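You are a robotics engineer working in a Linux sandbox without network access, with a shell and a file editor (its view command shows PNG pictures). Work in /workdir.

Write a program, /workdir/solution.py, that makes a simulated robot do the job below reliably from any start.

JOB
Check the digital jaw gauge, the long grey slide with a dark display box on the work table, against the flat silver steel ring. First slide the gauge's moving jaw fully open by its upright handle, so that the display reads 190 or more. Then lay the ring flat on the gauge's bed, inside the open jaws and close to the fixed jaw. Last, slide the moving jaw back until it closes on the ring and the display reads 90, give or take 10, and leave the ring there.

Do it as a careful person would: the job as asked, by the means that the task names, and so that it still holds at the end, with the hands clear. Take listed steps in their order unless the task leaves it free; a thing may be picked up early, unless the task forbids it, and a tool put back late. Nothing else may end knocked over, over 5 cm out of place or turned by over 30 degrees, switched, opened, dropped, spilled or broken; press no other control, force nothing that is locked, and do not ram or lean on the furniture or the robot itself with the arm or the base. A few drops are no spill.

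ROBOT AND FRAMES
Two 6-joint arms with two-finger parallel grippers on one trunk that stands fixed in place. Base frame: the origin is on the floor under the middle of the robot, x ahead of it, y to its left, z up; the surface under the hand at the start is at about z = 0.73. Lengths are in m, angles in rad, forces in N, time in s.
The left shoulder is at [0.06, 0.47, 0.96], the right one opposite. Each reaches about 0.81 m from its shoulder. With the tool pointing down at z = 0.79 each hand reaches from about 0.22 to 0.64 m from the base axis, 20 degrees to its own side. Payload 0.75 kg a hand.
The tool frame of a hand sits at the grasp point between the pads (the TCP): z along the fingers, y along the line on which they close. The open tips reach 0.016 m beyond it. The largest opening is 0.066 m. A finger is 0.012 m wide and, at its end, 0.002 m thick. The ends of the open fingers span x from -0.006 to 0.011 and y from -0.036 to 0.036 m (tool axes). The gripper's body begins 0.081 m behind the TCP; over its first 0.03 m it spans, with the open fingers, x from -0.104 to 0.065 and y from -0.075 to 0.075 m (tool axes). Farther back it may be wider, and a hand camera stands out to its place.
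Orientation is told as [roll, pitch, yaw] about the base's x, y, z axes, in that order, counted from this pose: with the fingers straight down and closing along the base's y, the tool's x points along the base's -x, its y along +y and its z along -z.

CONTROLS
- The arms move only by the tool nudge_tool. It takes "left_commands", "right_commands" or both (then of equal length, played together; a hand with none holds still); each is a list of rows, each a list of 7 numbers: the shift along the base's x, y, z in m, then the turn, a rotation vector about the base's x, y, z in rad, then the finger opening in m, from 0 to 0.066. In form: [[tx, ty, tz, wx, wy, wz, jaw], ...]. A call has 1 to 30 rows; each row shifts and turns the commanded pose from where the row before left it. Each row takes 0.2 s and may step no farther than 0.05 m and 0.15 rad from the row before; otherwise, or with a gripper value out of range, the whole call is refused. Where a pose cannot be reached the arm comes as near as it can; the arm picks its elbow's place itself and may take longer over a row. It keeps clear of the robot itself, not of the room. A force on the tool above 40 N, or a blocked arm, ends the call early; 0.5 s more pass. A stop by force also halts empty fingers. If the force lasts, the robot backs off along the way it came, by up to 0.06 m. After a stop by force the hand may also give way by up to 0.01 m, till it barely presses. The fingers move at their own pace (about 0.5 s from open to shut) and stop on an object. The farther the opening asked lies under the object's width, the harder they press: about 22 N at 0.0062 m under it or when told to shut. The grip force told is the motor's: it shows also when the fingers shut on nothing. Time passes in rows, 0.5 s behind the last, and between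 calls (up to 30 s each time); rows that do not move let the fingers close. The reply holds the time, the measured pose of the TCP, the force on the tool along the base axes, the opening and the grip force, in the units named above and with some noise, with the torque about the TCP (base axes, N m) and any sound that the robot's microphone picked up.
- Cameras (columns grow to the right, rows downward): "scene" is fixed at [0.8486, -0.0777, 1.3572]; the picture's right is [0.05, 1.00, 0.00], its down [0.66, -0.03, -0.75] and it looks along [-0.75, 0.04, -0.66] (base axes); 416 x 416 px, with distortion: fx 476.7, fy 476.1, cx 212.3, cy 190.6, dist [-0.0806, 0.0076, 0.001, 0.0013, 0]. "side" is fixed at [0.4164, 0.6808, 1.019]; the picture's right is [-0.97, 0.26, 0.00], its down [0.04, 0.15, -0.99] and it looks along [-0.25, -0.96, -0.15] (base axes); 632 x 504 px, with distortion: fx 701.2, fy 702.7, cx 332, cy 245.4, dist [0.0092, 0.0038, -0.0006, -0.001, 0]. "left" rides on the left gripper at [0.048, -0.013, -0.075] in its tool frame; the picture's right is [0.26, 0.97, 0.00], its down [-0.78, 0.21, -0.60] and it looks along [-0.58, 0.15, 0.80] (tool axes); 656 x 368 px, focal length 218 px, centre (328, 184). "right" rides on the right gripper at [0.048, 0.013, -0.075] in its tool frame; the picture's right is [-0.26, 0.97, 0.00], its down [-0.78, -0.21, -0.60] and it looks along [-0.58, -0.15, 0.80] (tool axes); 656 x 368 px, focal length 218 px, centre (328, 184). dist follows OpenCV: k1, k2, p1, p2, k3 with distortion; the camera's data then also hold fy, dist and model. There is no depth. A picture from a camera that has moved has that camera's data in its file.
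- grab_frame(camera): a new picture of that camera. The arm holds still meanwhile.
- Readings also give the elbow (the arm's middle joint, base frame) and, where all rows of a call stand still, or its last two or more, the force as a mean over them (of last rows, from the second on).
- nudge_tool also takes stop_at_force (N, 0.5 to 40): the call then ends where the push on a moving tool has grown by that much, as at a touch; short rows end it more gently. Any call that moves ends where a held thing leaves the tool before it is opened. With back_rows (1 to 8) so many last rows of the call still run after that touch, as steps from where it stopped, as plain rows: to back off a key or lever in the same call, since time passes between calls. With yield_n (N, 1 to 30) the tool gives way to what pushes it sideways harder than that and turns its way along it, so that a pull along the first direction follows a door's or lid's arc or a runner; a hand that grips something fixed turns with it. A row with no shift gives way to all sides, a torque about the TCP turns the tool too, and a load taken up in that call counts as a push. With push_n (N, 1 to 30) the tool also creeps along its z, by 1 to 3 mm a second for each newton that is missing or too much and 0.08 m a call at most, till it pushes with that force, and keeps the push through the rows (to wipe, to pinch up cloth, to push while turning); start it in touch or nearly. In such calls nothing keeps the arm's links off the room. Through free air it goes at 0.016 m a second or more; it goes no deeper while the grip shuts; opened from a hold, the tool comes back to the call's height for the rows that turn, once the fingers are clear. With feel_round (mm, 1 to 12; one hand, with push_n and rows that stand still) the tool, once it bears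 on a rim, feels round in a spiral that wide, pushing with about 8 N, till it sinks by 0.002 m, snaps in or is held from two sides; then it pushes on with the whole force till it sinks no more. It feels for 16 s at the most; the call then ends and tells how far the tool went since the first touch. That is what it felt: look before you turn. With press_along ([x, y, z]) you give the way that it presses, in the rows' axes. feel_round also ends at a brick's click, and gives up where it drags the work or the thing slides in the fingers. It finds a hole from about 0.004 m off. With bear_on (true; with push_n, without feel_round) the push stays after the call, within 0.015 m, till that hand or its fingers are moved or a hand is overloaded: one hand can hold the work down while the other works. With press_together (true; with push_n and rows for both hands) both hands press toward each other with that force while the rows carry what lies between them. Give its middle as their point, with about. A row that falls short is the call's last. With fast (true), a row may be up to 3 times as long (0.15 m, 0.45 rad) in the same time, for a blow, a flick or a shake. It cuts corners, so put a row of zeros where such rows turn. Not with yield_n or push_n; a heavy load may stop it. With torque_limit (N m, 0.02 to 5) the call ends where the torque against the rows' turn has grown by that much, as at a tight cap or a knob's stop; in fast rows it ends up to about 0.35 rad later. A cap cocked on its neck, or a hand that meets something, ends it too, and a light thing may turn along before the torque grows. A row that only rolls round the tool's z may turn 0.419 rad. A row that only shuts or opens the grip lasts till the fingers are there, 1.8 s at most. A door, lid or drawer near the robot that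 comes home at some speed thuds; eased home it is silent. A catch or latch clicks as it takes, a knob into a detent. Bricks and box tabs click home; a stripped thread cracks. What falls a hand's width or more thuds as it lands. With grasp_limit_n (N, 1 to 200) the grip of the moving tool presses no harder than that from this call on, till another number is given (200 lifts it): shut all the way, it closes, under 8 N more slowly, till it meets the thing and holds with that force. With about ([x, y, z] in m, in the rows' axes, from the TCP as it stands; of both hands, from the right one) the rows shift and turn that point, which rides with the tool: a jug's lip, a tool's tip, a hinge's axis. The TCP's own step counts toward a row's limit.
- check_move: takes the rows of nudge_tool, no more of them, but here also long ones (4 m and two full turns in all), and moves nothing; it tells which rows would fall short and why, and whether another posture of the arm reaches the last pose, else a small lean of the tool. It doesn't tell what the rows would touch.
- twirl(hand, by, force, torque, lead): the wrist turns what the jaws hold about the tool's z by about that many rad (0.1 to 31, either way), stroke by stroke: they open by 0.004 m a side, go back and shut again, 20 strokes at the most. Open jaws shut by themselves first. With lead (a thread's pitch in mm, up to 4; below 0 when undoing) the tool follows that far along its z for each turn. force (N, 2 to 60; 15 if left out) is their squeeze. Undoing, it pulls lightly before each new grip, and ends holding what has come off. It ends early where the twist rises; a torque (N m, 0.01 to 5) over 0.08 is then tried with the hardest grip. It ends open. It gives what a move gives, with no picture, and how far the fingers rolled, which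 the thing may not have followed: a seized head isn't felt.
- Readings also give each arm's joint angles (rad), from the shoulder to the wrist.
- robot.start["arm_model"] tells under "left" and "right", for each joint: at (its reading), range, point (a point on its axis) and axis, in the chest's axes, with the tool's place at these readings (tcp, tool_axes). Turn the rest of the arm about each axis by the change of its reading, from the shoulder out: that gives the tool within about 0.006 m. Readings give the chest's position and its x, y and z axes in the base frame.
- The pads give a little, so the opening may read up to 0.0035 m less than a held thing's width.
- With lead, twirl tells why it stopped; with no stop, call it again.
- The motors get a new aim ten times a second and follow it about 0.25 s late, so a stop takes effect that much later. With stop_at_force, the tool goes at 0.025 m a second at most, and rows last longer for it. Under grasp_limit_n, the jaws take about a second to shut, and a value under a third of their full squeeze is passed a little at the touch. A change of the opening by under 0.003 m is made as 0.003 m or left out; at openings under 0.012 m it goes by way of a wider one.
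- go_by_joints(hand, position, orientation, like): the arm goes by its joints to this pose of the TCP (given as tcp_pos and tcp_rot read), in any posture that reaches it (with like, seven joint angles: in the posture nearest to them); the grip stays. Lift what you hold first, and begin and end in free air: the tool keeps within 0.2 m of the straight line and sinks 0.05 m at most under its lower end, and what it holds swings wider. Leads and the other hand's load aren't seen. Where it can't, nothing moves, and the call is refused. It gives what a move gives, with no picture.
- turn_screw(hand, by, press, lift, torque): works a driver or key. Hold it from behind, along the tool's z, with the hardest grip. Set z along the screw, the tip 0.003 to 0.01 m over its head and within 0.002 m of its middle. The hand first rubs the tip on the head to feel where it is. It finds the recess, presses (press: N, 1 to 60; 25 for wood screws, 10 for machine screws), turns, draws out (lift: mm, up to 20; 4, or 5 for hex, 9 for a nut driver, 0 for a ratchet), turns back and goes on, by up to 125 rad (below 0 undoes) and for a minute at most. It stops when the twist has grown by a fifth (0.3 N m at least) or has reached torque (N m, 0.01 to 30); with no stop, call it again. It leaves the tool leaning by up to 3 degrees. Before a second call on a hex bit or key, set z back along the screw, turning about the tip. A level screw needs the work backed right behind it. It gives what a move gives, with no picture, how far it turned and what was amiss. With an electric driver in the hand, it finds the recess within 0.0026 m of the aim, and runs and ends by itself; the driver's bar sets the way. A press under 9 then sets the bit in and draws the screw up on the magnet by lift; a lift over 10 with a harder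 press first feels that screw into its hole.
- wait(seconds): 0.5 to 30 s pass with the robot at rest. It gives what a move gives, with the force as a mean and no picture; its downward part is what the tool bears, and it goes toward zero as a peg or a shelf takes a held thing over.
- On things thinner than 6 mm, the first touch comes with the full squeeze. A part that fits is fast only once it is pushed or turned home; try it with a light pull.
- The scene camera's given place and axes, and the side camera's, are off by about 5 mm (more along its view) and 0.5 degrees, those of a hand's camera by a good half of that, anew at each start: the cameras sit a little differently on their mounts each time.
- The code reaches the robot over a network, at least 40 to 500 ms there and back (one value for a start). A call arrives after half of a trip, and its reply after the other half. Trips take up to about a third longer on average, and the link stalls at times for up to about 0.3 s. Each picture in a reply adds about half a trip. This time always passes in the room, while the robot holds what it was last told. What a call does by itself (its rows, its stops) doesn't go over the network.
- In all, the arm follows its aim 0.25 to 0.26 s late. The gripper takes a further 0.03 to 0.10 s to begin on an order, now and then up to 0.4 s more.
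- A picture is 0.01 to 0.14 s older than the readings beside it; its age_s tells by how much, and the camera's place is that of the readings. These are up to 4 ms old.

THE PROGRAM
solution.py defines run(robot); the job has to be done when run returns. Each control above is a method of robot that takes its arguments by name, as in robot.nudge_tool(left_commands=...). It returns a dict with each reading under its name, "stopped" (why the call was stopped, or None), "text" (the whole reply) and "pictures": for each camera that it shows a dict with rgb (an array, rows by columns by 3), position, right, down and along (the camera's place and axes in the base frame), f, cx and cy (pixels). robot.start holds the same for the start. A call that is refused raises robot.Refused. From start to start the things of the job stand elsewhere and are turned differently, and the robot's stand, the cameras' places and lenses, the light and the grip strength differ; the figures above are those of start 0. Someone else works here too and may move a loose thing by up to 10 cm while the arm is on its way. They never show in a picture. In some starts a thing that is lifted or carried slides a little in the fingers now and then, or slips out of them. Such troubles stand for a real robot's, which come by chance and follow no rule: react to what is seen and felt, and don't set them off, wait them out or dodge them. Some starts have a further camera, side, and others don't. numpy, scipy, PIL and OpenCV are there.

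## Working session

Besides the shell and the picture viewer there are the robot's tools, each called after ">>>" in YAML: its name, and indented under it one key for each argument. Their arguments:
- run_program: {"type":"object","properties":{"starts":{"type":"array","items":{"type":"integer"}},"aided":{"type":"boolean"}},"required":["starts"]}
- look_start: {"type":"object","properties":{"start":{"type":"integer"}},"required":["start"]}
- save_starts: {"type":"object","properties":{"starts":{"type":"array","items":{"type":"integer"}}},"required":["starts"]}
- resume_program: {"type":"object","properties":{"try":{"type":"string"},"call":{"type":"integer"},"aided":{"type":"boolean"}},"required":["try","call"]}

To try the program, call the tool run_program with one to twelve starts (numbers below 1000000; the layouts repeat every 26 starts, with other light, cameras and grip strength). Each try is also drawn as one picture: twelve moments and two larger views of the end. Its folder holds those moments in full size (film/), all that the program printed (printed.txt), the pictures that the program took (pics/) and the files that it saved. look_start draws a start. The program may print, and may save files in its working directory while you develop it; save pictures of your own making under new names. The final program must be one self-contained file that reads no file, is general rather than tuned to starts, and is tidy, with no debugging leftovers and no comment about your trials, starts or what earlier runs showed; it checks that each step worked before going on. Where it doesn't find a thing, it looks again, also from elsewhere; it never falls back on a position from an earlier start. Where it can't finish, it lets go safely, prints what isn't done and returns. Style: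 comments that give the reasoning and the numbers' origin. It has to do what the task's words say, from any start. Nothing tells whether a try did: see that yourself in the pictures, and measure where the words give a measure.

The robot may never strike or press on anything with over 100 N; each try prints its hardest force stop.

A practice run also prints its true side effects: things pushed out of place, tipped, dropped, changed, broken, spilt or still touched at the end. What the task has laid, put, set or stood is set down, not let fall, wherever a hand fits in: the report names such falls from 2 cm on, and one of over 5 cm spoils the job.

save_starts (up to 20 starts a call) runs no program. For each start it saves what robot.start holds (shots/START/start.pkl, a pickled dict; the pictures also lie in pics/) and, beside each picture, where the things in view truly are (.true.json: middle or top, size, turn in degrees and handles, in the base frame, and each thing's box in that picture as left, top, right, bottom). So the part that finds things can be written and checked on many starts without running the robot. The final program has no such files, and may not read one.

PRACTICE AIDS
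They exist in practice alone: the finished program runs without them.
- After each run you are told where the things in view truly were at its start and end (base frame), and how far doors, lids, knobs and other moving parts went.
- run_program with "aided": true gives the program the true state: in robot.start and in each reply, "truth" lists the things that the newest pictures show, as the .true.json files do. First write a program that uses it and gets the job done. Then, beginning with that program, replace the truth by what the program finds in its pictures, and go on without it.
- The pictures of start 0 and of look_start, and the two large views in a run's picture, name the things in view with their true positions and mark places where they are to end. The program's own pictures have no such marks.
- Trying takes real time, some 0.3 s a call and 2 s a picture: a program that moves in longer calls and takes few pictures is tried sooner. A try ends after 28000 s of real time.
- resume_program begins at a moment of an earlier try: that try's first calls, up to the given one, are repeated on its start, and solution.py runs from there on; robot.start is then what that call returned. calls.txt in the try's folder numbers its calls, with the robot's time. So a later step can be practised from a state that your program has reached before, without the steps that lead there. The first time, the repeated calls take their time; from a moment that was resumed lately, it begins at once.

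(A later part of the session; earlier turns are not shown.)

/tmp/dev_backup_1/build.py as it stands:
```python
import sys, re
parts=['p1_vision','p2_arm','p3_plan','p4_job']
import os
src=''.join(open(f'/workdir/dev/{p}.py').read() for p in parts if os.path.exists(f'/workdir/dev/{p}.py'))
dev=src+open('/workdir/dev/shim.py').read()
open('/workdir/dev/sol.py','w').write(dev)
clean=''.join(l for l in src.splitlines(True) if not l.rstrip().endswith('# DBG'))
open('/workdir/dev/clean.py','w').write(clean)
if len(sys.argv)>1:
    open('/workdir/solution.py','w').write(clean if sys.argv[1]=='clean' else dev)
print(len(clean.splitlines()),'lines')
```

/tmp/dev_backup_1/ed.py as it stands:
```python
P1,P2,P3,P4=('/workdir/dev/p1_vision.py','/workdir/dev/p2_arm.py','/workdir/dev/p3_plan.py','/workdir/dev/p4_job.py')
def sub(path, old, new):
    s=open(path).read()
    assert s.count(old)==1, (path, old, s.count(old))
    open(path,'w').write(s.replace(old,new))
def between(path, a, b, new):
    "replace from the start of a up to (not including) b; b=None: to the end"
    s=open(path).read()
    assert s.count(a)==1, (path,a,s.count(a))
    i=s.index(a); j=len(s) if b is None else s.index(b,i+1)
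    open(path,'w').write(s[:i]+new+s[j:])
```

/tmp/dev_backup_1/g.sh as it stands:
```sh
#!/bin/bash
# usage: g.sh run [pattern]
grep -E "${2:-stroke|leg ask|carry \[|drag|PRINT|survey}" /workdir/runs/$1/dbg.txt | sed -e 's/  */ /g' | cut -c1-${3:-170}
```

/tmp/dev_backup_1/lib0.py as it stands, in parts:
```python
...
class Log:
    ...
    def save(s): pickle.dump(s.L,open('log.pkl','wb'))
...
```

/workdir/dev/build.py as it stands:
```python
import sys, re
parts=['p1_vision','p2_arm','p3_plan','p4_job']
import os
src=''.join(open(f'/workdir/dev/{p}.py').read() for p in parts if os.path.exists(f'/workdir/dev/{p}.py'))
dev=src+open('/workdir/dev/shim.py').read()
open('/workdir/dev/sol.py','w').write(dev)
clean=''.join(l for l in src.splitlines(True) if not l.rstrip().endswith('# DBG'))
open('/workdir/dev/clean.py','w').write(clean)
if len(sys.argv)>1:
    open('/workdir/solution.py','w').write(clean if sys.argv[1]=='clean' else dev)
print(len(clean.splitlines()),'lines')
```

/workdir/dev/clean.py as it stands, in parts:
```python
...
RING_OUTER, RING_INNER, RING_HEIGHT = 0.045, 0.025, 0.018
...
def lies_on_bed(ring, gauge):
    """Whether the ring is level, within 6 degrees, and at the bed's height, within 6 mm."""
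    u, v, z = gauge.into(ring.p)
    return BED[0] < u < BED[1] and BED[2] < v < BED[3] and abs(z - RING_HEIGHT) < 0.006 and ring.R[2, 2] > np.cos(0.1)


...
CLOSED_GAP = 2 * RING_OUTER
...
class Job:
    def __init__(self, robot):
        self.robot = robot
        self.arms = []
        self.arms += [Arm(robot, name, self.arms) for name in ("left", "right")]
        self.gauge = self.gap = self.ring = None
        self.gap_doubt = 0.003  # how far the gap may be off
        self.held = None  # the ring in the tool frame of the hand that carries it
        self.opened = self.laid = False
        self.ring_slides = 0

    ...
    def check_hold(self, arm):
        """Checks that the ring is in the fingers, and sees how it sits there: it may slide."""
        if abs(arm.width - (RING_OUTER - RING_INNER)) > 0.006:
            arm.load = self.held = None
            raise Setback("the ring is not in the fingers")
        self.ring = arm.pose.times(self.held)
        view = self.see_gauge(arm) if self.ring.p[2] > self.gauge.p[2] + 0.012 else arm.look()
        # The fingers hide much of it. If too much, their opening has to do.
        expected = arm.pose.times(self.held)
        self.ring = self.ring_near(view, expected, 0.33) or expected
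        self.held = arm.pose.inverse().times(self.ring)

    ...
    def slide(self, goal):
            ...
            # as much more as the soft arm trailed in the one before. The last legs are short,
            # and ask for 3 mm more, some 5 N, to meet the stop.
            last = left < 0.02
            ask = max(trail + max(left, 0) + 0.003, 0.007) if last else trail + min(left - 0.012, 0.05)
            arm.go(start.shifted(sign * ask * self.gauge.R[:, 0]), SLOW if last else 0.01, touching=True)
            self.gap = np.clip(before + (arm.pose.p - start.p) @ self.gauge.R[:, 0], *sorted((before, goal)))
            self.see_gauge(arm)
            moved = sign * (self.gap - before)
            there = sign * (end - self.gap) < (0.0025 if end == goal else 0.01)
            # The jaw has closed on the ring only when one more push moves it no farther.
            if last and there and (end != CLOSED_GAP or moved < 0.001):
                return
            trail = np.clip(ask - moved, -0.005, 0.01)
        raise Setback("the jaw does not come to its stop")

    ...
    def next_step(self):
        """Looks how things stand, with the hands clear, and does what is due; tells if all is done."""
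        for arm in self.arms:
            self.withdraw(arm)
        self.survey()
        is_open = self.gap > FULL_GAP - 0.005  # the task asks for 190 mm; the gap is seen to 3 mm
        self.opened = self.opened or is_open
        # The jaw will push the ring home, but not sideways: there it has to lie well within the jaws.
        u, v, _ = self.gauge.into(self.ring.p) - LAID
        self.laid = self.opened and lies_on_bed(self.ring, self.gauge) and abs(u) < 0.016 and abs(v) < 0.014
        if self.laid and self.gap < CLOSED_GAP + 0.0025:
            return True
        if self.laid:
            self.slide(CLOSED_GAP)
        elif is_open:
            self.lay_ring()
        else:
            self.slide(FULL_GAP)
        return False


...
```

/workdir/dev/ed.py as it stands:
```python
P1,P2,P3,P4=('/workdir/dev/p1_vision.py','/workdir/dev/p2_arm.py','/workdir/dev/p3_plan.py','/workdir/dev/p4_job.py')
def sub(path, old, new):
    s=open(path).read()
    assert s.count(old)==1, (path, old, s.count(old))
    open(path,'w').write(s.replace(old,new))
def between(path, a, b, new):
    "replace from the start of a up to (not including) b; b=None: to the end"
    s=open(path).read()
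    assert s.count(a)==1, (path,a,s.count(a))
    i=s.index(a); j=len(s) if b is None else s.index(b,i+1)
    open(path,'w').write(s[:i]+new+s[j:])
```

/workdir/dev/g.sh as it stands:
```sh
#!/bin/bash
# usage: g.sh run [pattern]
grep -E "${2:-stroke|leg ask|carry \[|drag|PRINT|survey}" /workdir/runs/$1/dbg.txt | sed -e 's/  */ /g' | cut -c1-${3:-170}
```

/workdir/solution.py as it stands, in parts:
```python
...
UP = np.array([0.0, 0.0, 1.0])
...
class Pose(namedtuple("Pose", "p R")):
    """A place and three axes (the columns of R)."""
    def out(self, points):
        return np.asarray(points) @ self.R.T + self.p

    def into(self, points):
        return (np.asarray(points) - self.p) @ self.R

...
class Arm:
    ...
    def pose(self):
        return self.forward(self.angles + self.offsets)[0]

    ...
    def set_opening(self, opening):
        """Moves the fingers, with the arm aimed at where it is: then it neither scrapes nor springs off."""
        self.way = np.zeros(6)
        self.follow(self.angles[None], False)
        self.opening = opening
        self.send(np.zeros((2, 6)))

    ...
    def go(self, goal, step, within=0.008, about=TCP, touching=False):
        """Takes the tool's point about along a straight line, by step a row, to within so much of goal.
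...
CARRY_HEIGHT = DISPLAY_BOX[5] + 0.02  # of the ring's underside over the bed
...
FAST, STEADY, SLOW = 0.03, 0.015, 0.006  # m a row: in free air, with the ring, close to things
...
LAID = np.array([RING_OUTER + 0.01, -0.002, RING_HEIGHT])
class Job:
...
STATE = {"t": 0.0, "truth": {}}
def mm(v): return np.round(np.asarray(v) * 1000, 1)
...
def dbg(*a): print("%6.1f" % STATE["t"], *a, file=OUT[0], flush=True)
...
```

```bash
cd /workdir/dev && cat > drop.py <<'E'

# experiment: let the ring go on the way, to see where it lands and whether the program recovers
real_check = Job.check_hold
def check_hold(self, arm):
    real_check(self, arm)
    if not STATE.get("dropped") and arm.load is not None and self.gauge.into(self.ring.p)[2] > 0.088:
        STATE["dropped"] = True
        rng = np.random.default_rng(int(self.robot.start["pictures"]["scene"]["rgb"].sum()))
        v = rng.uniform(0.0, 0.125)
        goal = self.gauge.out(LAID) + CARRY_HEIGHT * UP
        v0 = self.gauge.into(self.ring.p)[1]
        f = np.clip((v0 - v) / v0, 0, 1)
        arm.go(Pose(arm.pose.p + f * (goal - self.ring.p), arm.pose.R), STEADY, 0.02)
        real_check(self, arm)
        dbg("PRINT DROP at", mm(self.gauge.into(self.ring.p)))
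        arm.load = None
        arm.set_opening(0.032)
        self.robot.wait(seconds=1.0)
        arm.set_opening(0.0)
        real_check(self, arm)
Job.check_hold = check_hold
real_step = Job.next_step
def next_step(self):
    if STATE.get("dropped"):
        STATE["after"] = STATE.get("after", 0) + 1
        if STATE["after"] > AFTER: return True
    try:
        return real_step(self)
    except Setback as s:
        if "not to be seen" in str(s):
            STATE["after"] = 99
        raise
Job.next_step = next_step
AFTER = 8
E
python3 build.py dev && cat drop.py >> ../solution.py
```

```text
1231 lines
```

>>> run_program:
  starts: [1,2,3,4,7,11,13,14]
  aided: true

```text
start 1: the program ran to its end; ended at 148 s after 72 calls; force stops 0; side effects: ring gauge tipped; ring gauge was let fall 5 cm into its place; picture: runs/021_start1/film.png
truly, at the start (base frame, m): sliding gauge jaw middle [0.549, -0.248, 0.782], slid to 0.19 (shut 0.0, open 0.2); ring gauge middle [0.313, -0.145, 0.739], turned -179.0 degrees; jaw gauge bed top [0.541, -0.217, 0.752], turned 103.0 degrees; aluminium blank middle [0.394, -0.418, 0.801], turned 90.0 degrees; digital kitchen scale middle [0.425, 0.146, 0.739], turned 103.0 degrees; nylon blank middle [0.417, -0.513, 0.801], turned 90.0 degrees; digital kitchen scale tare button middle [0.496, 0.219, 0.749], slid to -0.0 (shut 0.0, open 0.002); chip brush middle [0.228, 0.243, 0.738], turned -177.0 degrees; blank tray middle [0.464, -0.502, 0.745], turned 103.0 degrees; stepped pin middle [0.629, 0.153, 0.792], turned 90.0 degrees; aluminium blank middle [0.439, -0.609, 0.801], turned 90.0 degrees; stepped pin middle [0.72, 0.071, 0.792], turned 90.0 degrees; aluminium blank middle [0.711, -0.064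, 0.793], turned 90.0 degrees; steel v-block middle [0.707, -0.486, 0.758], turned 107.0 degrees; brass slug middle [0.716, -0.217, 0.75], turned 90.0 degrees; rubber stamp middle [0.502, 0.39, 0.769], turned 103.0 degrees
truly, at the end (base frame, m): sliding gauge jaw middle [0.505, -0.063, 0.782], slid to -0.0 (shut 0.0, open 0.2); ring gauge middle [0.511, -0.213, 0.793], turned 168.0 degrees; jaw gauge bed top [0.541, -0.217, 0.752], turned 103.0 degrees; aluminium blank middle [0.394, -0.418, 0.801], turned 90.0 degrees; nylon blank middle [0.417, -0.513, 0.801], turned 90.0 degrees; aluminium blank middle [0.439, -0.609, 0.801], turned 90.0 degrees; blank tray middle [0.464, -0.502, 0.745], turned 103.0 degrees; ink pad middle [0.441, 0.519, 0.738], turned 103.0 degrees; rubber stamp middle [0.502, 0.39, 0.769], turned 103.0 degrees; chip brush middle [0.228, 0.243, 0.738], turned -177.0 degrees; digital kitchen scale tare button middle [0.496, 0.219, 0.749], slid to -0.0 (shut 0.0, open 0.002)
truly, parts that move: sliding gauge jaw slides from 0 (shut) to 200 (open) mm: 190 at the start, -0 to 190.5 on the way, -0 at the end; digital kitchen scale tare button slides from 0 (shut) to 2 (open) mm: -0 at the start, -0 to -0 on the way, -0 at the end; small spray bottle trigger turns from 0 (shut) to 20 (open) degrees: -0 at the start, -0 to -0 on the way, -0 at the end
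Looking again, since the ring is not in the fingers
Looking again, since the gauge or the ring is not to be seen
Done: the jaw is closed on the ring, at a gap of 200 mm.

start 2: the program ran to its end; ended at 345 s after 200 calls; force stops 2, the hardest at 40 N; side effects: ring gauge tipped; picture: runs/021_start2/film.png
truly, at the start (base frame, m): sliding gauge jaw middle [0.499, -0.148, 0.782], slid to 0.19 (shut 0.0, open 0.2); ring gauge middle [0.304, -0.074, 0.739], turned -179.0 degrees; jaw gauge bed top [0.491, -0.117, 0.752], turned 103.0 degrees; aluminium blank middle [0.344, -0.318, 0.801], turned 90.0 degrees; nylon blank middle [0.367, -0.413, 0.801], turned 90.0 degrees; digital kitchen scale middle [0.375, 0.246, 0.739], turned 103.0 degrees; blank tray middle [0.415, -0.402, 0.745], turned 103.0 degrees; aluminium blank middle [0.389, -0.509, 0.801], turned 90.0 degrees; digital kitchen scale tare button middle [0.446, 0.319, 0.749], slid to -0.0 (shut 0.0, open 0.002); stepped pin middle [0.579, 0.253, 0.792], turned 90.0 degrees; chip brush middle [0.178, 0.344, 0.738], turned -177.0 degrees; aluminium blank middle [0.661, 0.036, 0.793], turned 90.0 degrees; stepped pin middle [0.67, 0.172, 0.792], turned 90.0 degrees; brass slug middle [0.666, -0.117, 0.75], turned 90.0 degrees; steel v-block middle [0.657, -0.386, 0.758], turned 107.0 degrees
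truly, at the end (base frame, m): sliding gauge jaw middle [0.481, -0.073, 0.782], slid to 0.1129 (shut 0.0, open 0.2); ring gauge middle [0.498, -0.127, 0.761], turned 118.0 degrees; jaw gauge bed top [0.491, -0.117, 0.752], turned 103.0 degrees; nylon blank middle [0.367, -0.413, 0.801], turned 90.0 degrees; aluminium blank middle [0.389, -0.509, 0.801], turned 90.0 degrees; aluminium blank middle [0.344, -0.318, 0.801], turned 90.0 degrees; blank tray middle [0.415, -0.402, 0.745], turned 103.0 degrees; rubber stamp middle [0.451, 0.49, 0.769], turned 103.0 degrees; chip brush middle [0.178, 0.344, 0.738], turned -177.0 degrees; ink pad middle [0.39, 0.62, 0.738], turned 103.0 degrees; digital kitchen scale tare button middle [0.446, 0.319, 0.749], slid to -0.0 (shut 0.0, open 0.002); digital kitchen scale middle [0.375, 0.246, 0.739], turned 103.0 degrees; green parts bin middle [0.467, -0.667, 0.765], turned 105.0 degrees
truly, parts that move: sliding gauge jaw slides from 0 (shut) to 200 (open) mm: 190 at the start, -0 to 190 on the way, 112.9 at the end; digital kitchen scale tare button slides from 0 (shut) to 2 (open) mm: -0 at the start, -0 to -0 on the way, -0 at the end; small spray bottle trigger turns from 0 (shut) to 20 (open) degrees: -0 at the start, -0 to -0 on the way, -0 at the end
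Looking again, since the ring is not where it was
Looking again, since the ring is not in the fingers
Looking again, since stopped in row 4 (right hand): the force on the tool passed its limit at 40 N (the readings are from after the stop); the commanded pose is now the measured one
Looking again, since stopped in row 3 (right hand): the force on the tool passed its limit at 40 N (the readings are from after the stop); the commanded pose is now the measured one
Done: the jaw is closed on the ring, at a gap of 86 mm.

start 3: the program ran to its end; ended at 146 s after 72 calls; force stops 0; side effects: none; picture: runs/021_start3/film.png
truly, at the start (base frame, m): sliding gauge jaw middle [0.499, -0.148, 0.782], slid to 0.19 (shut 0.0, open 0.2); ring gauge middle [0.274, -0.126, 0.739], turned -89.0 degrees; jaw gauge bed top [0.491, -0.117, 0.752], turned 103.0 degrees; aluminium blank middle [0.344, -0.318, 0.801], turned 90.0 degrees; nylon blank middle [0.367, -0.413, 0.801], turned 90.0 degrees; digital kitchen scale middle [0.375, 0.246, 0.739], turned 103.0 degrees; blank tray middle [0.414, -0.402, 0.745], turned 103.0 degrees; aluminium blank middle [0.389, -0.509, 0.801], turned 90.0 degrees; digital kitchen scale tare button middle [0.446, 0.319, 0.749], slid to -0.0 (shut 0.0, open 0.002); stepped pin middle [0.579, 0.253, 0.792], turned 90.0 degrees; aluminium blank middle [0.661, 0.036, 0.793], turned 90.0 degrees; stepped pin middle [0.67, 0.171, 0.792], turned 90.0 degrees; chip brush middle [0.178, 0.343, 0.738], turned -177.0 degrees; steel v-block middle [0.657, -0.386, 0.758], turned 107.0 degrees; brass slug middle [0.666, -0.117, 0.75], turned 90.0 degrees; steel slug middle [0.752, -0.22, 0.755], turned 90.0 degrees
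truly, at the end (base frame, m): sliding gauge jaw middle [0.455, 0.037, 0.782], slid to -0.0 (shut 0.0, open 0.2); ring gauge middle [0.427, -0.117, 0.824], turned -92.0 degrees; jaw gauge bed top [0.491, -0.117, 0.752], turned 103.0 degrees; nylon blank middle [0.367, -0.413, 0.801], turned 90.0 degrees; aluminium blank middle [0.389, -0.509, 0.801], turned 90.0 degrees; aluminium blank middle [0.344, -0.318, 0.801], turned 90.0 degrees; blank tray middle [0.414, -0.402, 0.745], turned 103.0 degrees; rubber stamp middle [0.452, 0.49, 0.769], turned 103.0 degrees; chip brush middle [0.178, 0.343, 0.738], turned -177.0 degrees; ink pad middle [0.391, 0.619, 0.738], turned 103.0 degrees; digital kitchen scale tare button middle [0.446, 0.319, 0.749], slid to -0.0 (shut 0.0, open 0.002); digital kitchen scale middle [0.375, 0.246, 0.739], turned 103.0 degrees; green parts bin middle [0.466, -0.667, 0.765], turned 105.0 degrees; marker pen middle [0.603, 0.546, 0.739], turned 163.0 degrees; stepped pin middle [0.579, 0.253, 0.792], turned 90.0 degrees
truly, parts that move: sliding gauge jaw slides from 0 (shut) to 200 (open) mm: 190 at the start, -0 to 190 on the way, -0 at the end; digital kitchen scale tare button slides from 0 (shut) to 2 (open) mm: -0 at the start, -0 to -0 on the way, -0 at the end; small spray bottle trigger turns from 0 (shut) to 20 (open) degrees: -0 at the start, -0 to -0 on the way, -0 at the end
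Looking again, since the ring is not in the fingers
Looking again, since the gauge or the ring is not to be seen
Done: the jaw is closed on the ring, at a gap of 200 mm.

start 4: the program ran to its end; ended at 122 s after 71 calls; force stops 0; side effects: ring gauge tipped; ring gauge is still touched; picture: runs/021_start4/film.png
truly, at the start (base frame, m): sliding gauge jaw middle [0.549, -0.248, 0.782], slid to 0.19 (shut 0.0, open 0.2); ring gauge middle [0.299, -0.12, 0.739], turned 90.0 degrees; jaw gauge bed top [0.541, -0.217, 0.752], turned 103.0 degrees; aluminium blank middle [0.394, -0.418, 0.801], turned 90.0 degrees; nylon blank middle [0.417, -0.513, 0.801], turned 90.0 degrees; blank tray middle [0.464, -0.502, 0.745], turned 103.0 degrees; digital kitchen scale middle [0.425, 0.146, 0.739], turned 103.0 degrees; aluminium blank middle [0.439, -0.609, 0.801], turned 90.0 degrees; chip brush middle [0.228, 0.243, 0.738], turned -177.0 degrees; digital kitchen scale tare button middle [0.496, 0.219, 0.749], slid to -0.0 (shut 0.0, open 0.002); brass slug middle [0.716, -0.217, 0.75], turned 90.0 degrees; steel v-block middle [0.707, -0.486, 0.758], turned 107.0 degrees; stepped pin middle [0.629, 0.153, 0.792], turned 90.0 degrees
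truly, at the end (base frame, m): sliding gauge jaw middle [0.505, -0.063, 0.782], slid to 0.0001 (shut 0.0, open 0.2); ring gauge middle [0.217, -0.209, 0.772], turned 174.0 degrees; jaw gauge bed top [0.541, -0.217, 0.752], turned 103.0 degrees; aluminium blank middle [0.394, -0.418, 0.801], turned 90.0 degrees; nylon blank middle [0.417, -0.513, 0.801], turned 90.0 degrees; aluminium blank middle [0.439, -0.609, 0.801], turned 90.0 degrees; blank tray middle [0.464, -0.502, 0.745], turned 103.0 degrees; ink pad middle [0.441, 0.519, 0.738], turned 103.0 degrees; rubber stamp middle [0.502, 0.39, 0.769], turned 103.0 degrees; chip brush middle [0.228, 0.243, 0.738], turned -177.0 degrees; digital kitchen scale tare button middle [0.496, 0.219, 0.749], slid to -0.0 (shut 0.0, open 0.002); batch card middle [0.587, 0.595, 0.73], turned 107.0 degrees
truly, parts that move: sliding gauge jaw slides from 0 (shut) to 200 (open) mm: 190 at the start, -0 to 190 on the way, 0.1 at the end; digital kitchen scale tare button slides from 0 (shut) to 2 (open) mm: -0 at the start, -0 to -0 on the way, -0 at the end; small spray bottle trigger turns from 0 (shut) to 20 (open) degrees: -0 at the start, -0 to -0 on the way, -0 at the end
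Looking again, since the ring is not in the fingers
Looking again, since the gauge or the ring is not to be seen
Done: the jaw is closed on the ring, at a gap of 200 mm.

start 7: the program ran to its end; ended at 239 s after 151 calls; force stops 1, the hardest at 40 N; side effects: ring gauge tipped; ring gauge was dropped, not set down; ring gauge was let fall 6 cm into its place; picture: runs/021_start7/film.png
truly, at the start (base frame, m): sliding gauge jaw middle [0.549, -0.148, 0.782], slid to 0.19 (shut 0.0, open 0.2); ring gauge middle [0.276, -0.038, 0.739], turned -180.0 degrees; jaw gauge bed top [0.541, -0.117, 0.752], turned 103.0 degrees; aluminium blank middle [0.394, -0.318, 0.801], turned 90.0 degrees; nylon blank middle [0.417, -0.413, 0.801], turned 90.0 degrees; digital kitchen scale middle [0.425, 0.246, 0.739], turned 103.0 degrees; blank tray middle [0.465, -0.402, 0.745], turned 103.0 degrees; digital kitchen scale tare button middle [0.496, 0.319, 0.749], slid to -0.0 (shut 0.0, open 0.002); chip brush middle [0.228, 0.344, 0.738], turned -177.0 degrees; aluminium blank middle [0.439, -0.509, 0.801], turned 90.0 degrees; stepped pin middle [0.629, 0.253, 0.792], turned 90.0 degrees
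truly, at the end (base frame, m): sliding gauge jaw middle [0.531, -0.072, 0.782], slid to 0.1117 (shut 0.0, open 0.2); ring gauge middle [0.552, -0.126, 0.761], turned -28.0 degrees; jaw gauge bed top [0.541, -0.117, 0.752], turned 103.0 degrees; nylon blank middle [0.417, -0.413, 0.801], turned 90.0 degrees; aluminium blank middle [0.439, -0.509, 0.801], turned 90.0 degrees; aluminium blank middle [0.394, -0.318, 0.801], turned 90.0 degrees; chip brush middle [0.228, 0.344, 0.738], turned -177.0 degrees; blank tray middle [0.465, -0.402, 0.745], turned 103.0 degrees; rubber stamp middle [0.501, 0.49, 0.769], turned 103.0 degrees; ink pad middle [0.44, 0.62, 0.738], turned 103.0 degrees; digital kitchen scale tare button middle [0.496, 0.319, 0.749], slid to -0.0 (shut 0.0, open 0.002); digital kitchen scale middle [0.425, 0.246, 0.739], turned 103.0 degrees; green parts bin middle [0.517, -0.667, 0.765], turned 105.0 degrees
truly, parts that move: sliding gauge jaw slides from 0 (shut) to 200 (open) mm: 190 at the start, -0 to 190.6 on the way, 111.7 at the end; digital kitchen scale tare button slides from 0 (shut) to 2 (open) mm: -0 at the start, -0 to -0 on the way, -0 at the end; small spray bottle trigger turns from 0 (shut) to 20 (open) degrees: -0 at the start, -0 to -0 on the way, -0 at the end
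Looking again, since the ring is not where it was
Looking again, since the ring is not in the fingers
Looking again, since stopped in row 3 (right hand): the force on the tool passed its limit at 40 N (the readings are from after the stop); the commanded pose is now the measured one
Done: the jaw is closed on the ring, at a gap of 89 mm.

start 11: the program ran to its end; ended at 201 s after 96 calls; force stops 0; side effects: none; picture: runs/021_start11/film.png
truly, at the start (base frame, m): sliding gauge jaw middle [0.549, -0.148, 0.782], slid to 0.19 (shut 0.0, open 0.2); ring gauge middle [0.305, -0.086, 0.739], turned -89.0 degrees; jaw gauge bed top [0.541, -0.117, 0.752], turned 103.0 degrees; aluminium blank middle [0.394, -0.318, 0.801], turned 90.0 degrees; nylon blank middle [0.417, -0.413, 0.801], turned 90.0 degrees; blank tray middle [0.464, -0.402, 0.745], turned 103.0 degrees; aluminium blank middle [0.439, -0.509, 0.801], turned 90.0 degrees; digital kitchen scale middle [0.425, 0.246, 0.739], turned 103.0 degrees; steel v-block middle [0.707, -0.386, 0.758], turned 107.0 degrees; stepped pin middle [0.629, 0.253, 0.792], turned 90.0 degrees; chip brush middle [0.228, 0.343, 0.738], turned -177.0 degrees; brass slug middle [0.716, -0.117, 0.75], turned 90.0 degrees; aluminium blank middle [0.711, 0.036, 0.793], turned 90.0 degrees
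truly, at the end (base frame, m): sliding gauge jaw middle [0.505, 0.037, 0.782], slid to -0.0 (shut 0.0, open 0.2); ring gauge middle [0.457, -0.113, 0.824], turned -90.0 degrees; jaw gauge bed top [0.541, -0.117, 0.752], turned 103.0 degrees; nylon blank middle [0.417, -0.413, 0.801], turned 90.0 degrees; aluminium blank middle [0.439, -0.509, 0.801], turned 90.0 degrees; aluminium blank middle [0.394, -0.318, 0.801], turned 90.0 degrees; chip brush middle [0.228, 0.343, 0.738], turned -177.0 degrees; blank tray middle [0.464, -0.402, 0.745], turned 103.0 degrees; rubber stamp middle [0.502, 0.49, 0.769], turned 103.0 degrees; ink pad middle [0.441, 0.619, 0.738], turned 103.0 degrees; digital kitchen scale tare button middle [0.496, 0.319, 0.749], slid to -0.0 (shut 0.0, open 0.002); digital kitchen scale middle [0.425, 0.246, 0.739], turned 103.0 degrees; green parts bin middle [0.516, -0.667, 0.765], turned 105.0 degrees
truly, parts that move: sliding gauge jaw slides from 0 (shut) to 200 (open) mm: 190 at the start, -0 to 190 on the way, -0 at the end; small spray bottle trigger turns from 0 (shut) to 20 (open) degrees: -0 at the start, -0 to -0 on the way, -0 at the end; digital kitchen scale tare button slides from 0 (shut) to 2 (open) mm: -0 at the start, -0 to -0 on the way, -0 at the end
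Looking again, since the ring is not in the fingers
Looking again, since the gauge or the ring is not to be seen
Done: the jaw is closed on the ring, at a gap of 200 mm.

start 13: the program ran to its end; ended at 250 s after 156 calls; force stops 2, the hardest at 40 N; side effects: none; picture: runs/021_start13/film.png
truly, at the start (base frame, m): sliding gauge jaw middle [0.499, -0.148, 0.782], slid to 0.19 (shut 0.0, open 0.2); ring gauge middle [0.222, -0.045, 0.739], turned 0.0 degrees; jaw gauge bed top [0.491, -0.117, 0.752], turned 103.0 degrees; aluminium blank middle [0.344, -0.318, 0.801], turned 90.0 degrees; nylon blank middle [0.367, -0.413, 0.801], turned 90.0 degrees; blank tray middle [0.414, -0.402, 0.745], turned 103.0 degrees; aluminium blank middle [0.389, -0.509, 0.801], turned 90.0 degrees; digital kitchen scale middle [0.375, 0.246, 0.739], turned 103.0 degrees; steel v-block middle [0.657, -0.386, 0.758], turned 107.0 degrees; chip brush middle [0.178, 0.343, 0.738], turned -177.0 degrees; digital kitchen scale tare button middle [0.446, 0.319, 0.749], slid to -0.0 (shut 0.0, open 0.002); brass slug middle [0.666, -0.117, 0.75], turned 90.0 degrees; stepped pin middle [0.579, 0.253, 0.792], turned 90.0 degrees; green parts bin middle [0.466, -0.667, 0.765], turned 105.0 degrees; steel slug middle [0.752, -0.22, 0.755], turned 90.0 degrees
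truly, at the end (base frame, m): sliding gauge jaw middle [0.481, -0.072, 0.782], slid to 0.1119 (shut 0.0, open 0.2); ring gauge middle [0.497, -0.127, 0.761], turned -5.0 degrees; jaw gauge bed top [0.491, -0.117, 0.752], turned 103.0 degrees; nylon blank middle [0.367, -0.413, 0.801], turned 90.0 degrees; aluminium blank middle [0.389, -0.509, 0.801], turned 90.0 degrees; aluminium blank middle [0.344, -0.318, 0.801], turned 90.0 degrees; blank tray middle [0.414, -0.402, 0.745], turned 103.0 degrees; chip brush middle [0.178, 0.343, 0.738], turned -177.0 degrees; ink pad middle [0.391, 0.619, 0.738], turned 103.0 degrees; digital kitchen scale tare button middle [0.446, 0.319, 0.749], slid to -0.0 (shut 0.0, open 0.002); digital kitchen scale middle [0.375, 0.246, 0.739], turned 103.0 degrees; green parts bin middle [0.466, -0.667, 0.765], turned 105.0 degrees
truly, parts that move: sliding gauge jaw slides from 0 (shut) to 200 (open) mm: 190 at the start, -0 to 190 on the way, 111.9 at the end; digital kitchen scale tare button slides from 0 (shut) to 2 (open) mm: -0 at the start, -0 to -0 on the way, -0 at the end; small spray bottle trigger turns from 0 (shut) to 20 (open) degrees: -0 at the start, -0 to -0 on the way, -0 at the end
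Looking again, since the ring is not in the fingers
Looking again, since stopped in row 5 (right hand): the force on the tool passed its limit at 40 N (the readings are from after the stop); the commanded pose is now the measured one
Looking again, since stopped in row 3 (right hand): the force on the tool passed its limit at 40 N (the readings are from after the stop); the commanded pose is now the measured one
Done: the jaw is closed on the ring, at a gap of 88 mm.

start 14: the program ran to its end; ended at 160 s after 73 calls; force stops 0; side effects: ring gauge tipped; picture: runs/021_start14/film.png
truly, at the start (base frame, m): sliding gauge jaw middle [0.499, -0.198, 0.782], slid to 0.19 (shut 0.0, open 0.2); ring gauge middle [0.252, -0.099, 0.739], turned 0.0 degrees; jaw gauge bed top [0.491, -0.167, 0.752], turned 103.0 degrees; aluminium blank middle [0.344, -0.368, 0.801], turned 90.0 degrees; nylon blank middle [0.367, -0.463, 0.801], turned 90.0 degrees; blank tray middle [0.414, -0.452, 0.745], turned 103.0 degrees; aluminium blank middle [0.389, -0.559, 0.801], turned 90.0 degrees; digital kitchen scale middle [0.375, 0.196, 0.739], turned 103.0 degrees; brass slug middle [0.666, -0.167, 0.75], turned 90.0 degrees; digital kitchen scale tare button middle [0.446, 0.269, 0.749], slid to -0.0 (shut 0.0, open 0.002); steel v-block middle [0.657, -0.436, 0.758], turned 107.0 degrees; stepped pin middle [0.579, 0.203, 0.792], turned 90.0 degrees; chip brush middle [0.178, 0.293, 0.738], turned -177.0 degrees
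truly, at the end (base frame, m): sliding gauge jaw middle [0.455, -0.013, 0.782], slid to -0.0 (shut 0.0, open 0.2); ring gauge middle [0.466, -0.156, 0.791], turned 9.0 degrees; jaw gauge bed top [0.491, -0.167, 0.752], turned 103.0 degrees; nylon blank middle [0.367, -0.463, 0.801], turned 90.0 degrees; aluminium blank middle [0.344, -0.368, 0.801], turned 90.0 degrees; aluminium blank middle [0.389, -0.559, 0.801], turned 90.0 degrees; rubber stamp middle [0.452, 0.44, 0.769], turned 103.0 degrees; blank tray middle [0.414, -0.452, 0.745], turned 103.0 degrees; ink pad middle [0.391, 0.569, 0.738], turned 103.0 degrees; chip brush middle [0.178, 0.293, 0.738], turned -177.0 degrees; digital kitchen scale tare button middle [0.446, 0.269, 0.749], slid to -0.0 (shut 0.0, open 0.002); digital kitchen scale middle [0.375, 0.196, 0.739], turned 103.0 degrees; green parts bin middle [0.466, -0.717, 0.765], turned 105.0 degrees; batch card middle [0.537, 0.645, 0.73], turned 107.0 degrees; marker pen middle [0.603, 0.496, 0.739], turned 163.0 degrees
truly, parts that move: sliding gauge jaw slides from 0 (shut) to 200 (open) mm: 190 at the start, -0 to 190 on the way, -0 at the end; digital kitchen scale tare button slides from 0 (shut) to 2 (open) mm: -0 at the start, -0 to -0 on the way, -0 at the end; small spray bottle trigger turns from 0 (shut) to 20 (open) degrees: -0 at the start, -0 to -0 on the way, -0 at the end
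Looking again, since the ring is not in the fingers
Looking again, since the gauge or the ring is not to be seen
Done: the jaw is closed on the ring, at a gap of 201 mm.
```

```bash
cd /workdir && for s in 1 2 3 4 7 11 13 14; do echo "== $s"; dev/g.sh 021_start$s "DROP|survey ring|passed its limit|leg ask|drag|stroke" 150 | sed -n '/DROP/,$p' | sed -e 's/tilt \[[^]]*\]//' -e 's/the force on the tool.*//' | cut -c1-140; done 2>&1 | head -120
python3 - <<'E'
from PIL import Image
import glob
ims=[]
for s in (1,3,4,14):
    f=sorted(glob.glob(f'/workdir/runs/021_start{s}/pics/*scene.png'))[-1]
    ims.append(Image.open(f).convert('RGB'))
W=Image.new('RGB',(416*4,416))
for i,im in enumerate(ims): W.paste(im.resize((416,416)),(416*i,0))
W.save('/workdir/dev/a.png')
E
```

```text
== 1
 94.0 PRINT DROP at [ 67.8 12. 107.7]
 109.4 survey ring q 0.29 [75.3 19. 22. ] [ 0.5254 -0.1991 0.774 ]  gap 200.8 TRUE ring [65.6 28.3 50. ] tilt 55 gap 200.0
 121.1 survey ring q 0.19 [78.1 -9.7 19.4] [ 0.5527 -0.1898 0.7714]  gap 198.6 TRUE ring [65.6 28.3 50. ] tilt 55 gap 200.0
 130.9 survey ring q 0.23 [ 62. -18.7 18.7] [ 0.5651 -0.2034 0.7707]  gap 200.2 TRUE ring [65.6 28.3 50. ] tilt 55 gap 200.0
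 147.7 survey ring q 0.21 [ 44.7 -17.7 16.5] [ 0.5682 -0.2205 0.7685]  gap 200.3 TRUE ring [65.6 28.3 50. ] tilt 55 gap 200.0
== 2
 160.9 PRINT DROP at [ 89.8 70.9 102.6]
 176.0 survey ring q 0.88 [152.6 -7.5 14.4] [ 0.4765 -0.023 0.7664]  gap 199.4 TRUE ring [154.4 -9.6 18. ] tilt 180 gap 200.0
 202.6 drag [ 12.4 -99.3]
 204.7 #116 right [0.5108, -0.0311, 0.7788] F [-27.1, -25.1, 0.8] w 0.0195 20.5 stopped in row 4 (right hand): 
 204.7 PRINT Looking again, since stopped in row 4 (right hand): 
 219.7 survey ring q 0.89 [150.6 -9.3 14.4] [ 0.4787 -0.0245 0.7664]  gap 199.5 TRUE ring [152. -11.1 18. ] tilt 180 gap 200.0
 242.1 drag [ 11.7 -95.8]
 244.0 #138 right [0.5131, -0.0255, 0.7698] F [-28.8, -24.3, 0.2] w 0.021 20.8 stopped in row 3 (right hand): 
 244.0 PRINT Looking again, since stopped in row 3 (right hand): 
 258.4 survey ring q 0.89 [150.5 -11. 13.8] [ 0.4803 -0.0243 0.7658]  gap 199.5 TRUE ring [152.5 -13.3 18. ] tilt 180 gap 200.0
 284.5 drag [ 7.2 -99. ]
 287.9 drag [ 6.7 -51.8]
 291.3 drag [ 0. -5.7]
 304.0 survey ring q 0.90 [54.2 -0.6 12.5] [ 0.4916 -0.1205 0.7645]  gap 199.7 TRUE ring [58.2 -3.8 18. ] tilt 180 gap 200.0
 304.0 stroke right yaw 40 lean 25 to 0.090 [1.4 1.2 1.1 1.1 1.1 1.1 1.2] [inf 2. 2.1 2.2 2.1 2. 1.4]
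 325.5 leg ask 52.0 moved 52.3 gap 148.5 trail 2.0 TRUE ring [58.2 -3.8 18. ] tilt 180 gap 147.5
 328.0 leg ask 46.1 moved 44.2 gap 104.3 trail -0.3 TRUE ring [57.2 -3.6 18. ] tilt 180 gap 101.8
 330.3 leg ask 19.3 moved 15.9 gap 88.4 trail 2.0 TRUE ring [43.7 -4.6 18. ] tilt 180 gap 87.1
 332.2 leg ask 7.0 moved 0.6 gap 87.8 trail 3.4 TRUE ring [43.7 -4.6 18. ] tilt 180 gap 87.1
 345.0 survey ring q 0.81 [43.7 -3.8 17.2] [ 0.497 -0.13 0.7692]  gap 86.4 TRUE ring [43.7 -4.6 18. ] tilt 180 gap 87.1
== 3
 89.0 PRINT DROP at [ 75.2 60.5 111.6]
 105.6 survey ring q 0.19 [-85. 280.3 -3.4] [ 0.2547 -0.3126 0.7486]  gap 201.2 TRUE ring [69.4 62.4 81. ] tilt 0 gap 200.0
 117.1 survey ring q 0.18 [ 284.1 -321.2 -2.7] [0.7553 0.185 0.7493]  gap 199.4 TRUE ring [69.4 62.4 81. ] tilt 0 gap 200.0
 126.9 survey ring q 0.25 [-319.9 89.9 -2.1] [ 0.4941 -0.4974 0.7499]  gap 201.3 TRUE ring [69.4 62.4 81. ] tilt 0 gap 200.0
 136.4 survey ring q 0.22 [ 290.3 -334.5 -4.2] [0.7668 0.194 0.7478]  gap 200.4 TRUE ring [69.4 62.4 81. ] tilt 0 gap 200.0
 146.1 survey ring q 0.26 [62. 13.6 9.5] [ 0.4805 -0.1083 0.7615]  gap 200.4 TRUE ring [69.4 62.4 81. ] tilt 0 gap 200.0
== 4
 74.9 PRINT DROP at [109.7 68. 108.9]
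 88.0 survey ring q 0.17 [ 62.1 -43.3 16.2] [ 0.592 -0.2144 0.7682]  gap 200.6 TRUE ring [135.7 313.9 29. ] tilt 84 gap 199.9
 98.0 survey ring q 0.21 [149.4 -10.3 4.1] [ 0.5391 -0.1375 0.7561]  gap 198.6 TRUE ring [135.7 313.9 29. ] tilt 84 gap 199.9
 107.0 survey ring q 0.18 [-319.5 88.4 -4. ] [ 0.5553 -0.6163 0.748 ]  gap 199.6 TRUE ring [135.7 313.9 29. ] tilt 84 gap 199.9
 121.9 survey ring q 0.18 [50.2 1.8 14.4] [ 0.5511 -0.2367 0.7664]  gap 200.4 TRUE ring [135.7 313.9 29. ] tilt 84 gap 199.9
== 7
 183.5 PRINT DROP at [ 69.5 44. 103.4]
 198.6 survey ring q 0.88 [48. -5.9 15. ] [ 0.5472 -0.1142 0.767 ]  gap 200.5 TRUE ring [46.9 -8.4 18. ] tilt 180 gap 200.0
 198.6 stroke right yaw 30 lean 35 to 0.090 [2.3 1.8 1.7 1.8 1.9 2.1 2.3] [inf 3.1 3. 3.2 3.4 3.3 2.3]
 219.4 leg ask 52.0 moved 57.8 gap 142.1 trail 2.0 TRUE ring [46.9 -8.4 18. ] tilt 180 gap 141.7
 221.4 leg ask 35.1 moved 36.4 gap 105.6 trail -5.0 TRUE ring [46.9 -8.4 18. ] tilt 180 gap 104.9
 223.2 leg ask 17.3 moved 15.1 gap 90.6 trail -1.4 TRUE ring [45.9 -8.2 18. ] tilt 180 gap 89.8
 224.8 leg ask 7.0 moved 1.4 gap 89.2 trail 2.2 TRUE ring [43.8 -8.7 18. ] tilt 180 gap 88.3
 226.4 #142 right [0.5318, -0.0642, 0.8326] F [5.9, 6.2, 0.5] w 0.0265 20.8 stopped in row 3 (right hand): 
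 226.4 PRINT Looking again, since stopped in row 3 (right hand): 
 238.9 survey ring q 0.89 [45.6 -5.8 14.9] [ 0.5477 -0.1166 0.7669]  gap 88.7 TRUE ring [43.8 -8.7 18. ] tilt 180 gap 88.3
== 11
 143.5 PRINT DROP at [ 79.9 80.7 107.8]
 159.9 survey ring q 0.43 [ 66.5 177.5 1.2] [ 0.3634 -0.142 0.7532]  gap 200.8 TRUE ring [77.8 80.9 81. ] tilt 0 gap 200.0
 171.6 survey ring q 0.20 [ 425.1 -272.5 -3.8] [0.72 0.3096 0.7482]  gap 202.3 TRUE ring [77.8 80.9 81. ] tilt 0 gap 200.0
 181.6 survey ring q 0.25 [-320. 88.8 -3.1] [ 0.5378 -0.4982 0.7489]  gap 200.9 TRUE ring [77.8 80.9 81. ] tilt 0 gap 200.0
 191.4 survey ring q 0.25 [ 412.4 -315. -3.1] [0.7643 0.307 0.7489]  gap 200.0 TRUE ring [77.8 80.9 81. ] tilt 0 gap 200.0
 201.1 survey ring q 0.20 [ 46.4 -11. 10.1] [ 0.5515 -0.1187 0.7621]  gap 200.0 TRUE ring [77.8 80.9 81. ] tilt 0 gap 200.0
== 13
 128.2 PRINT DROP at [ 89.4 116.1 105.9]
 142.0 survey ring q 0.95 [215.1 172.7 -3.7] [ 0.2897 -0.001 0.7483]  gap 200.4 TRUE ring [214.9 172.5 -4. ] tilt 0 gap 200.0
 195.9 drag [-2. 1.6]
 200.3 #121 right [0.5273, -0.1144, 0.7709] F [5.4, 4.3, -1.5] w 0.0459 2.1 stopped in row 5 (right hand): 
 200.3 PRINT Looking again, since stopped in row 5 (right hand): 
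 212.1 survey ring q 0.87 [52.2 -2.6 17.3] [ 0.4978 -0.1191 0.7693]  gap 200.4 TRUE ring [52.2 -3.4 18. ] tilt 0 gap 200.0
 212.1 stroke right yaw 30 lean 25 to 0.090 [1.3 1.1 1. 1. 1.1 1.1 1.2] [inf 2. 2. 2. 1.9 1.8 1.3]
 230.2 leg ask 52.0 moved 53.4 gap 146.1 trail 2.0 TRUE ring [52.2 -3.4 18. ] tilt 0 gap 144.7
 232.6 leg ask 42.7 moved 46.4 gap 99.7 trail -1.4 TRUE ring [52.2 -3.4 18. ] tilt 0 gap 99.1
 234.3 leg ask 9.0 moved 9.7 gap 90.0 trail -3.7 TRUE ring [45.9 -4. 18. ] tilt 0 gap 90.0
 235.9 leg ask 7.0 moved 2.0 gap 88.0 trail -0.7 TRUE ring [43.9 -3.6 18. ] tilt 0 gap 88.1
 237.7 #148 right [0.4764, -0.0585, 0.8315] F [-5.9, -7.5, -0.5] w 0.0252 33.4 stopped in row 3 (right hand): 
 237.7 PRINT Looking again, since stopped in row 3 (right hand): 
 249.4 survey ring q 0.81 [44.6 -3.1 17. ] [ 0.5 -0.1263 0.769 ]  gap 88.3 TRUE ring [43.9 -3.6 18. ] tilt 0 gap 88.1
== 14
 101.3 PRINT DROP at [69.2 31.4 97.7]
 118.2 survey ring q 0.35 [79.4 17.9 25.1] [ 0.4702 -0.1455 0.7771]  gap 200.4 TRUE ring [71.3 21.9 48. ] tilt 48 gap 200.0
 129.9 survey ring q 0.22 [49.9 -5.9 16.3] [ 0.5 -0.1689 0.7683]  gap 198.4 TRUE ring [71.3 21.9 48. ] tilt 48 gap 200.0
 140.2 survey ring q 0.20 [74.9 -3.9 18.2] [ 0.4925 -0.145 0.7702]  gap 201.0 TRUE ring [71.3 21.9 48. ] tilt 48 gap 200.0
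 150.2 survey ring q 0.16 [ 387.7 -273.4 -2.6] [0.6859 0.2197 0.7494]  gap 201.0 TRUE ring [71.3 21.9 48. ] tilt 48 gap 200.0
 160.2 survey ring q 0.23 [ 46.8 -11.2 12.2] [ 0.5058 -0.1708 0.7642]  gap 201.0 TRUE ring [71.3 21.9 48. ] tilt 48 gap 200.0
```

View /workdir/dev/a.png

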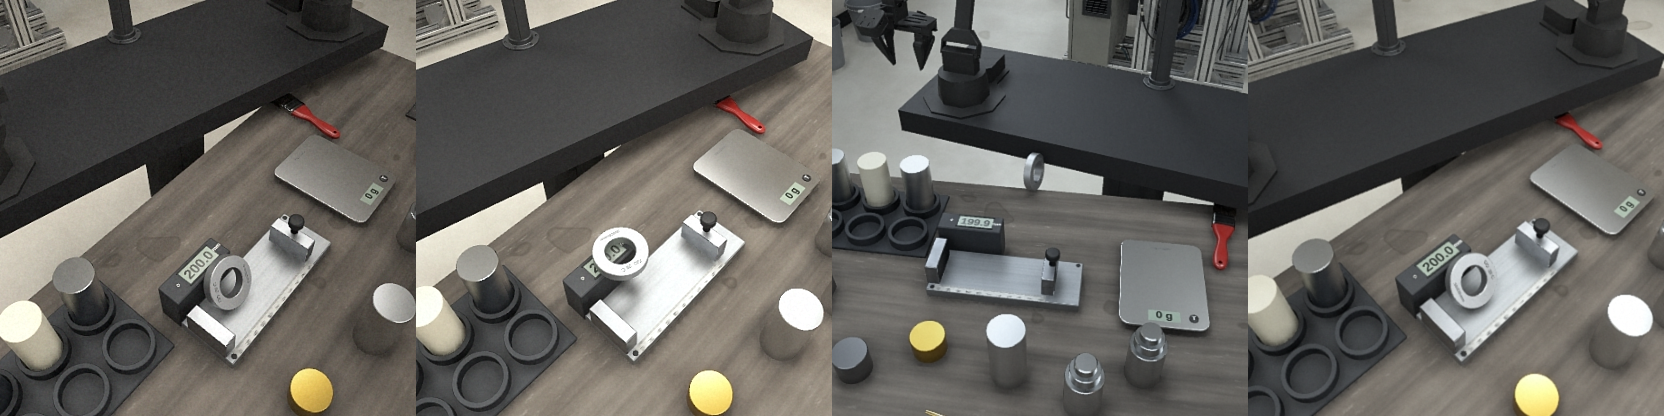

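```bash
cd /workdir/dev && python3 - <<'E'
from ed import *
between(P4, "            there = sign * (end - self.gap)", "            trail = np.clip(ask - moved", '''            there = sign * (end - self.gap) < (0.0025 if end == goal else 0.01)
            # Just short of the ring's size the jaw may only be pushing it along: it has to stall.
            loose = end == CLOSED_GAP and self.gap > CLOSED_GAP - 0.0005 and moved > 0.002
            if last and there and not loose:
                return
''')
sub(P4, "        self.opened = self.laid = False\n", "        self.opened = self.laid = self.fallen = False\n")
sub(P4, '''        if abs(arm.width - (RING_OUTER - RING_INNER)) > 0.006:
            arm.load''', '''        self.fallen = abs(arm.width - (RING_OUTER - RING_INNER)) > 0.006
        if self.fallen:
            arm.load''')
sub(P4, '''        u, v, _ = self.gauge.into(self.ring.p) - LAID
        self.laid = self.opened and lies_on_bed(self.ring, self.gauge) and abs(u) < 0.016 and abs(v) < 0.014
''', '''        u, v, _ = self.gauge.into(self.ring.p) - LAID
        in_place = lies_on_bed(self.ring, self.gauge) and abs(u) < 0.016 and abs(v) < 0.014
        self.laid = self.opened and in_place and not self.fallen  # one that fell there is laid anew
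''')
E
python3 build.py dev
```

```text
1234 lines
```

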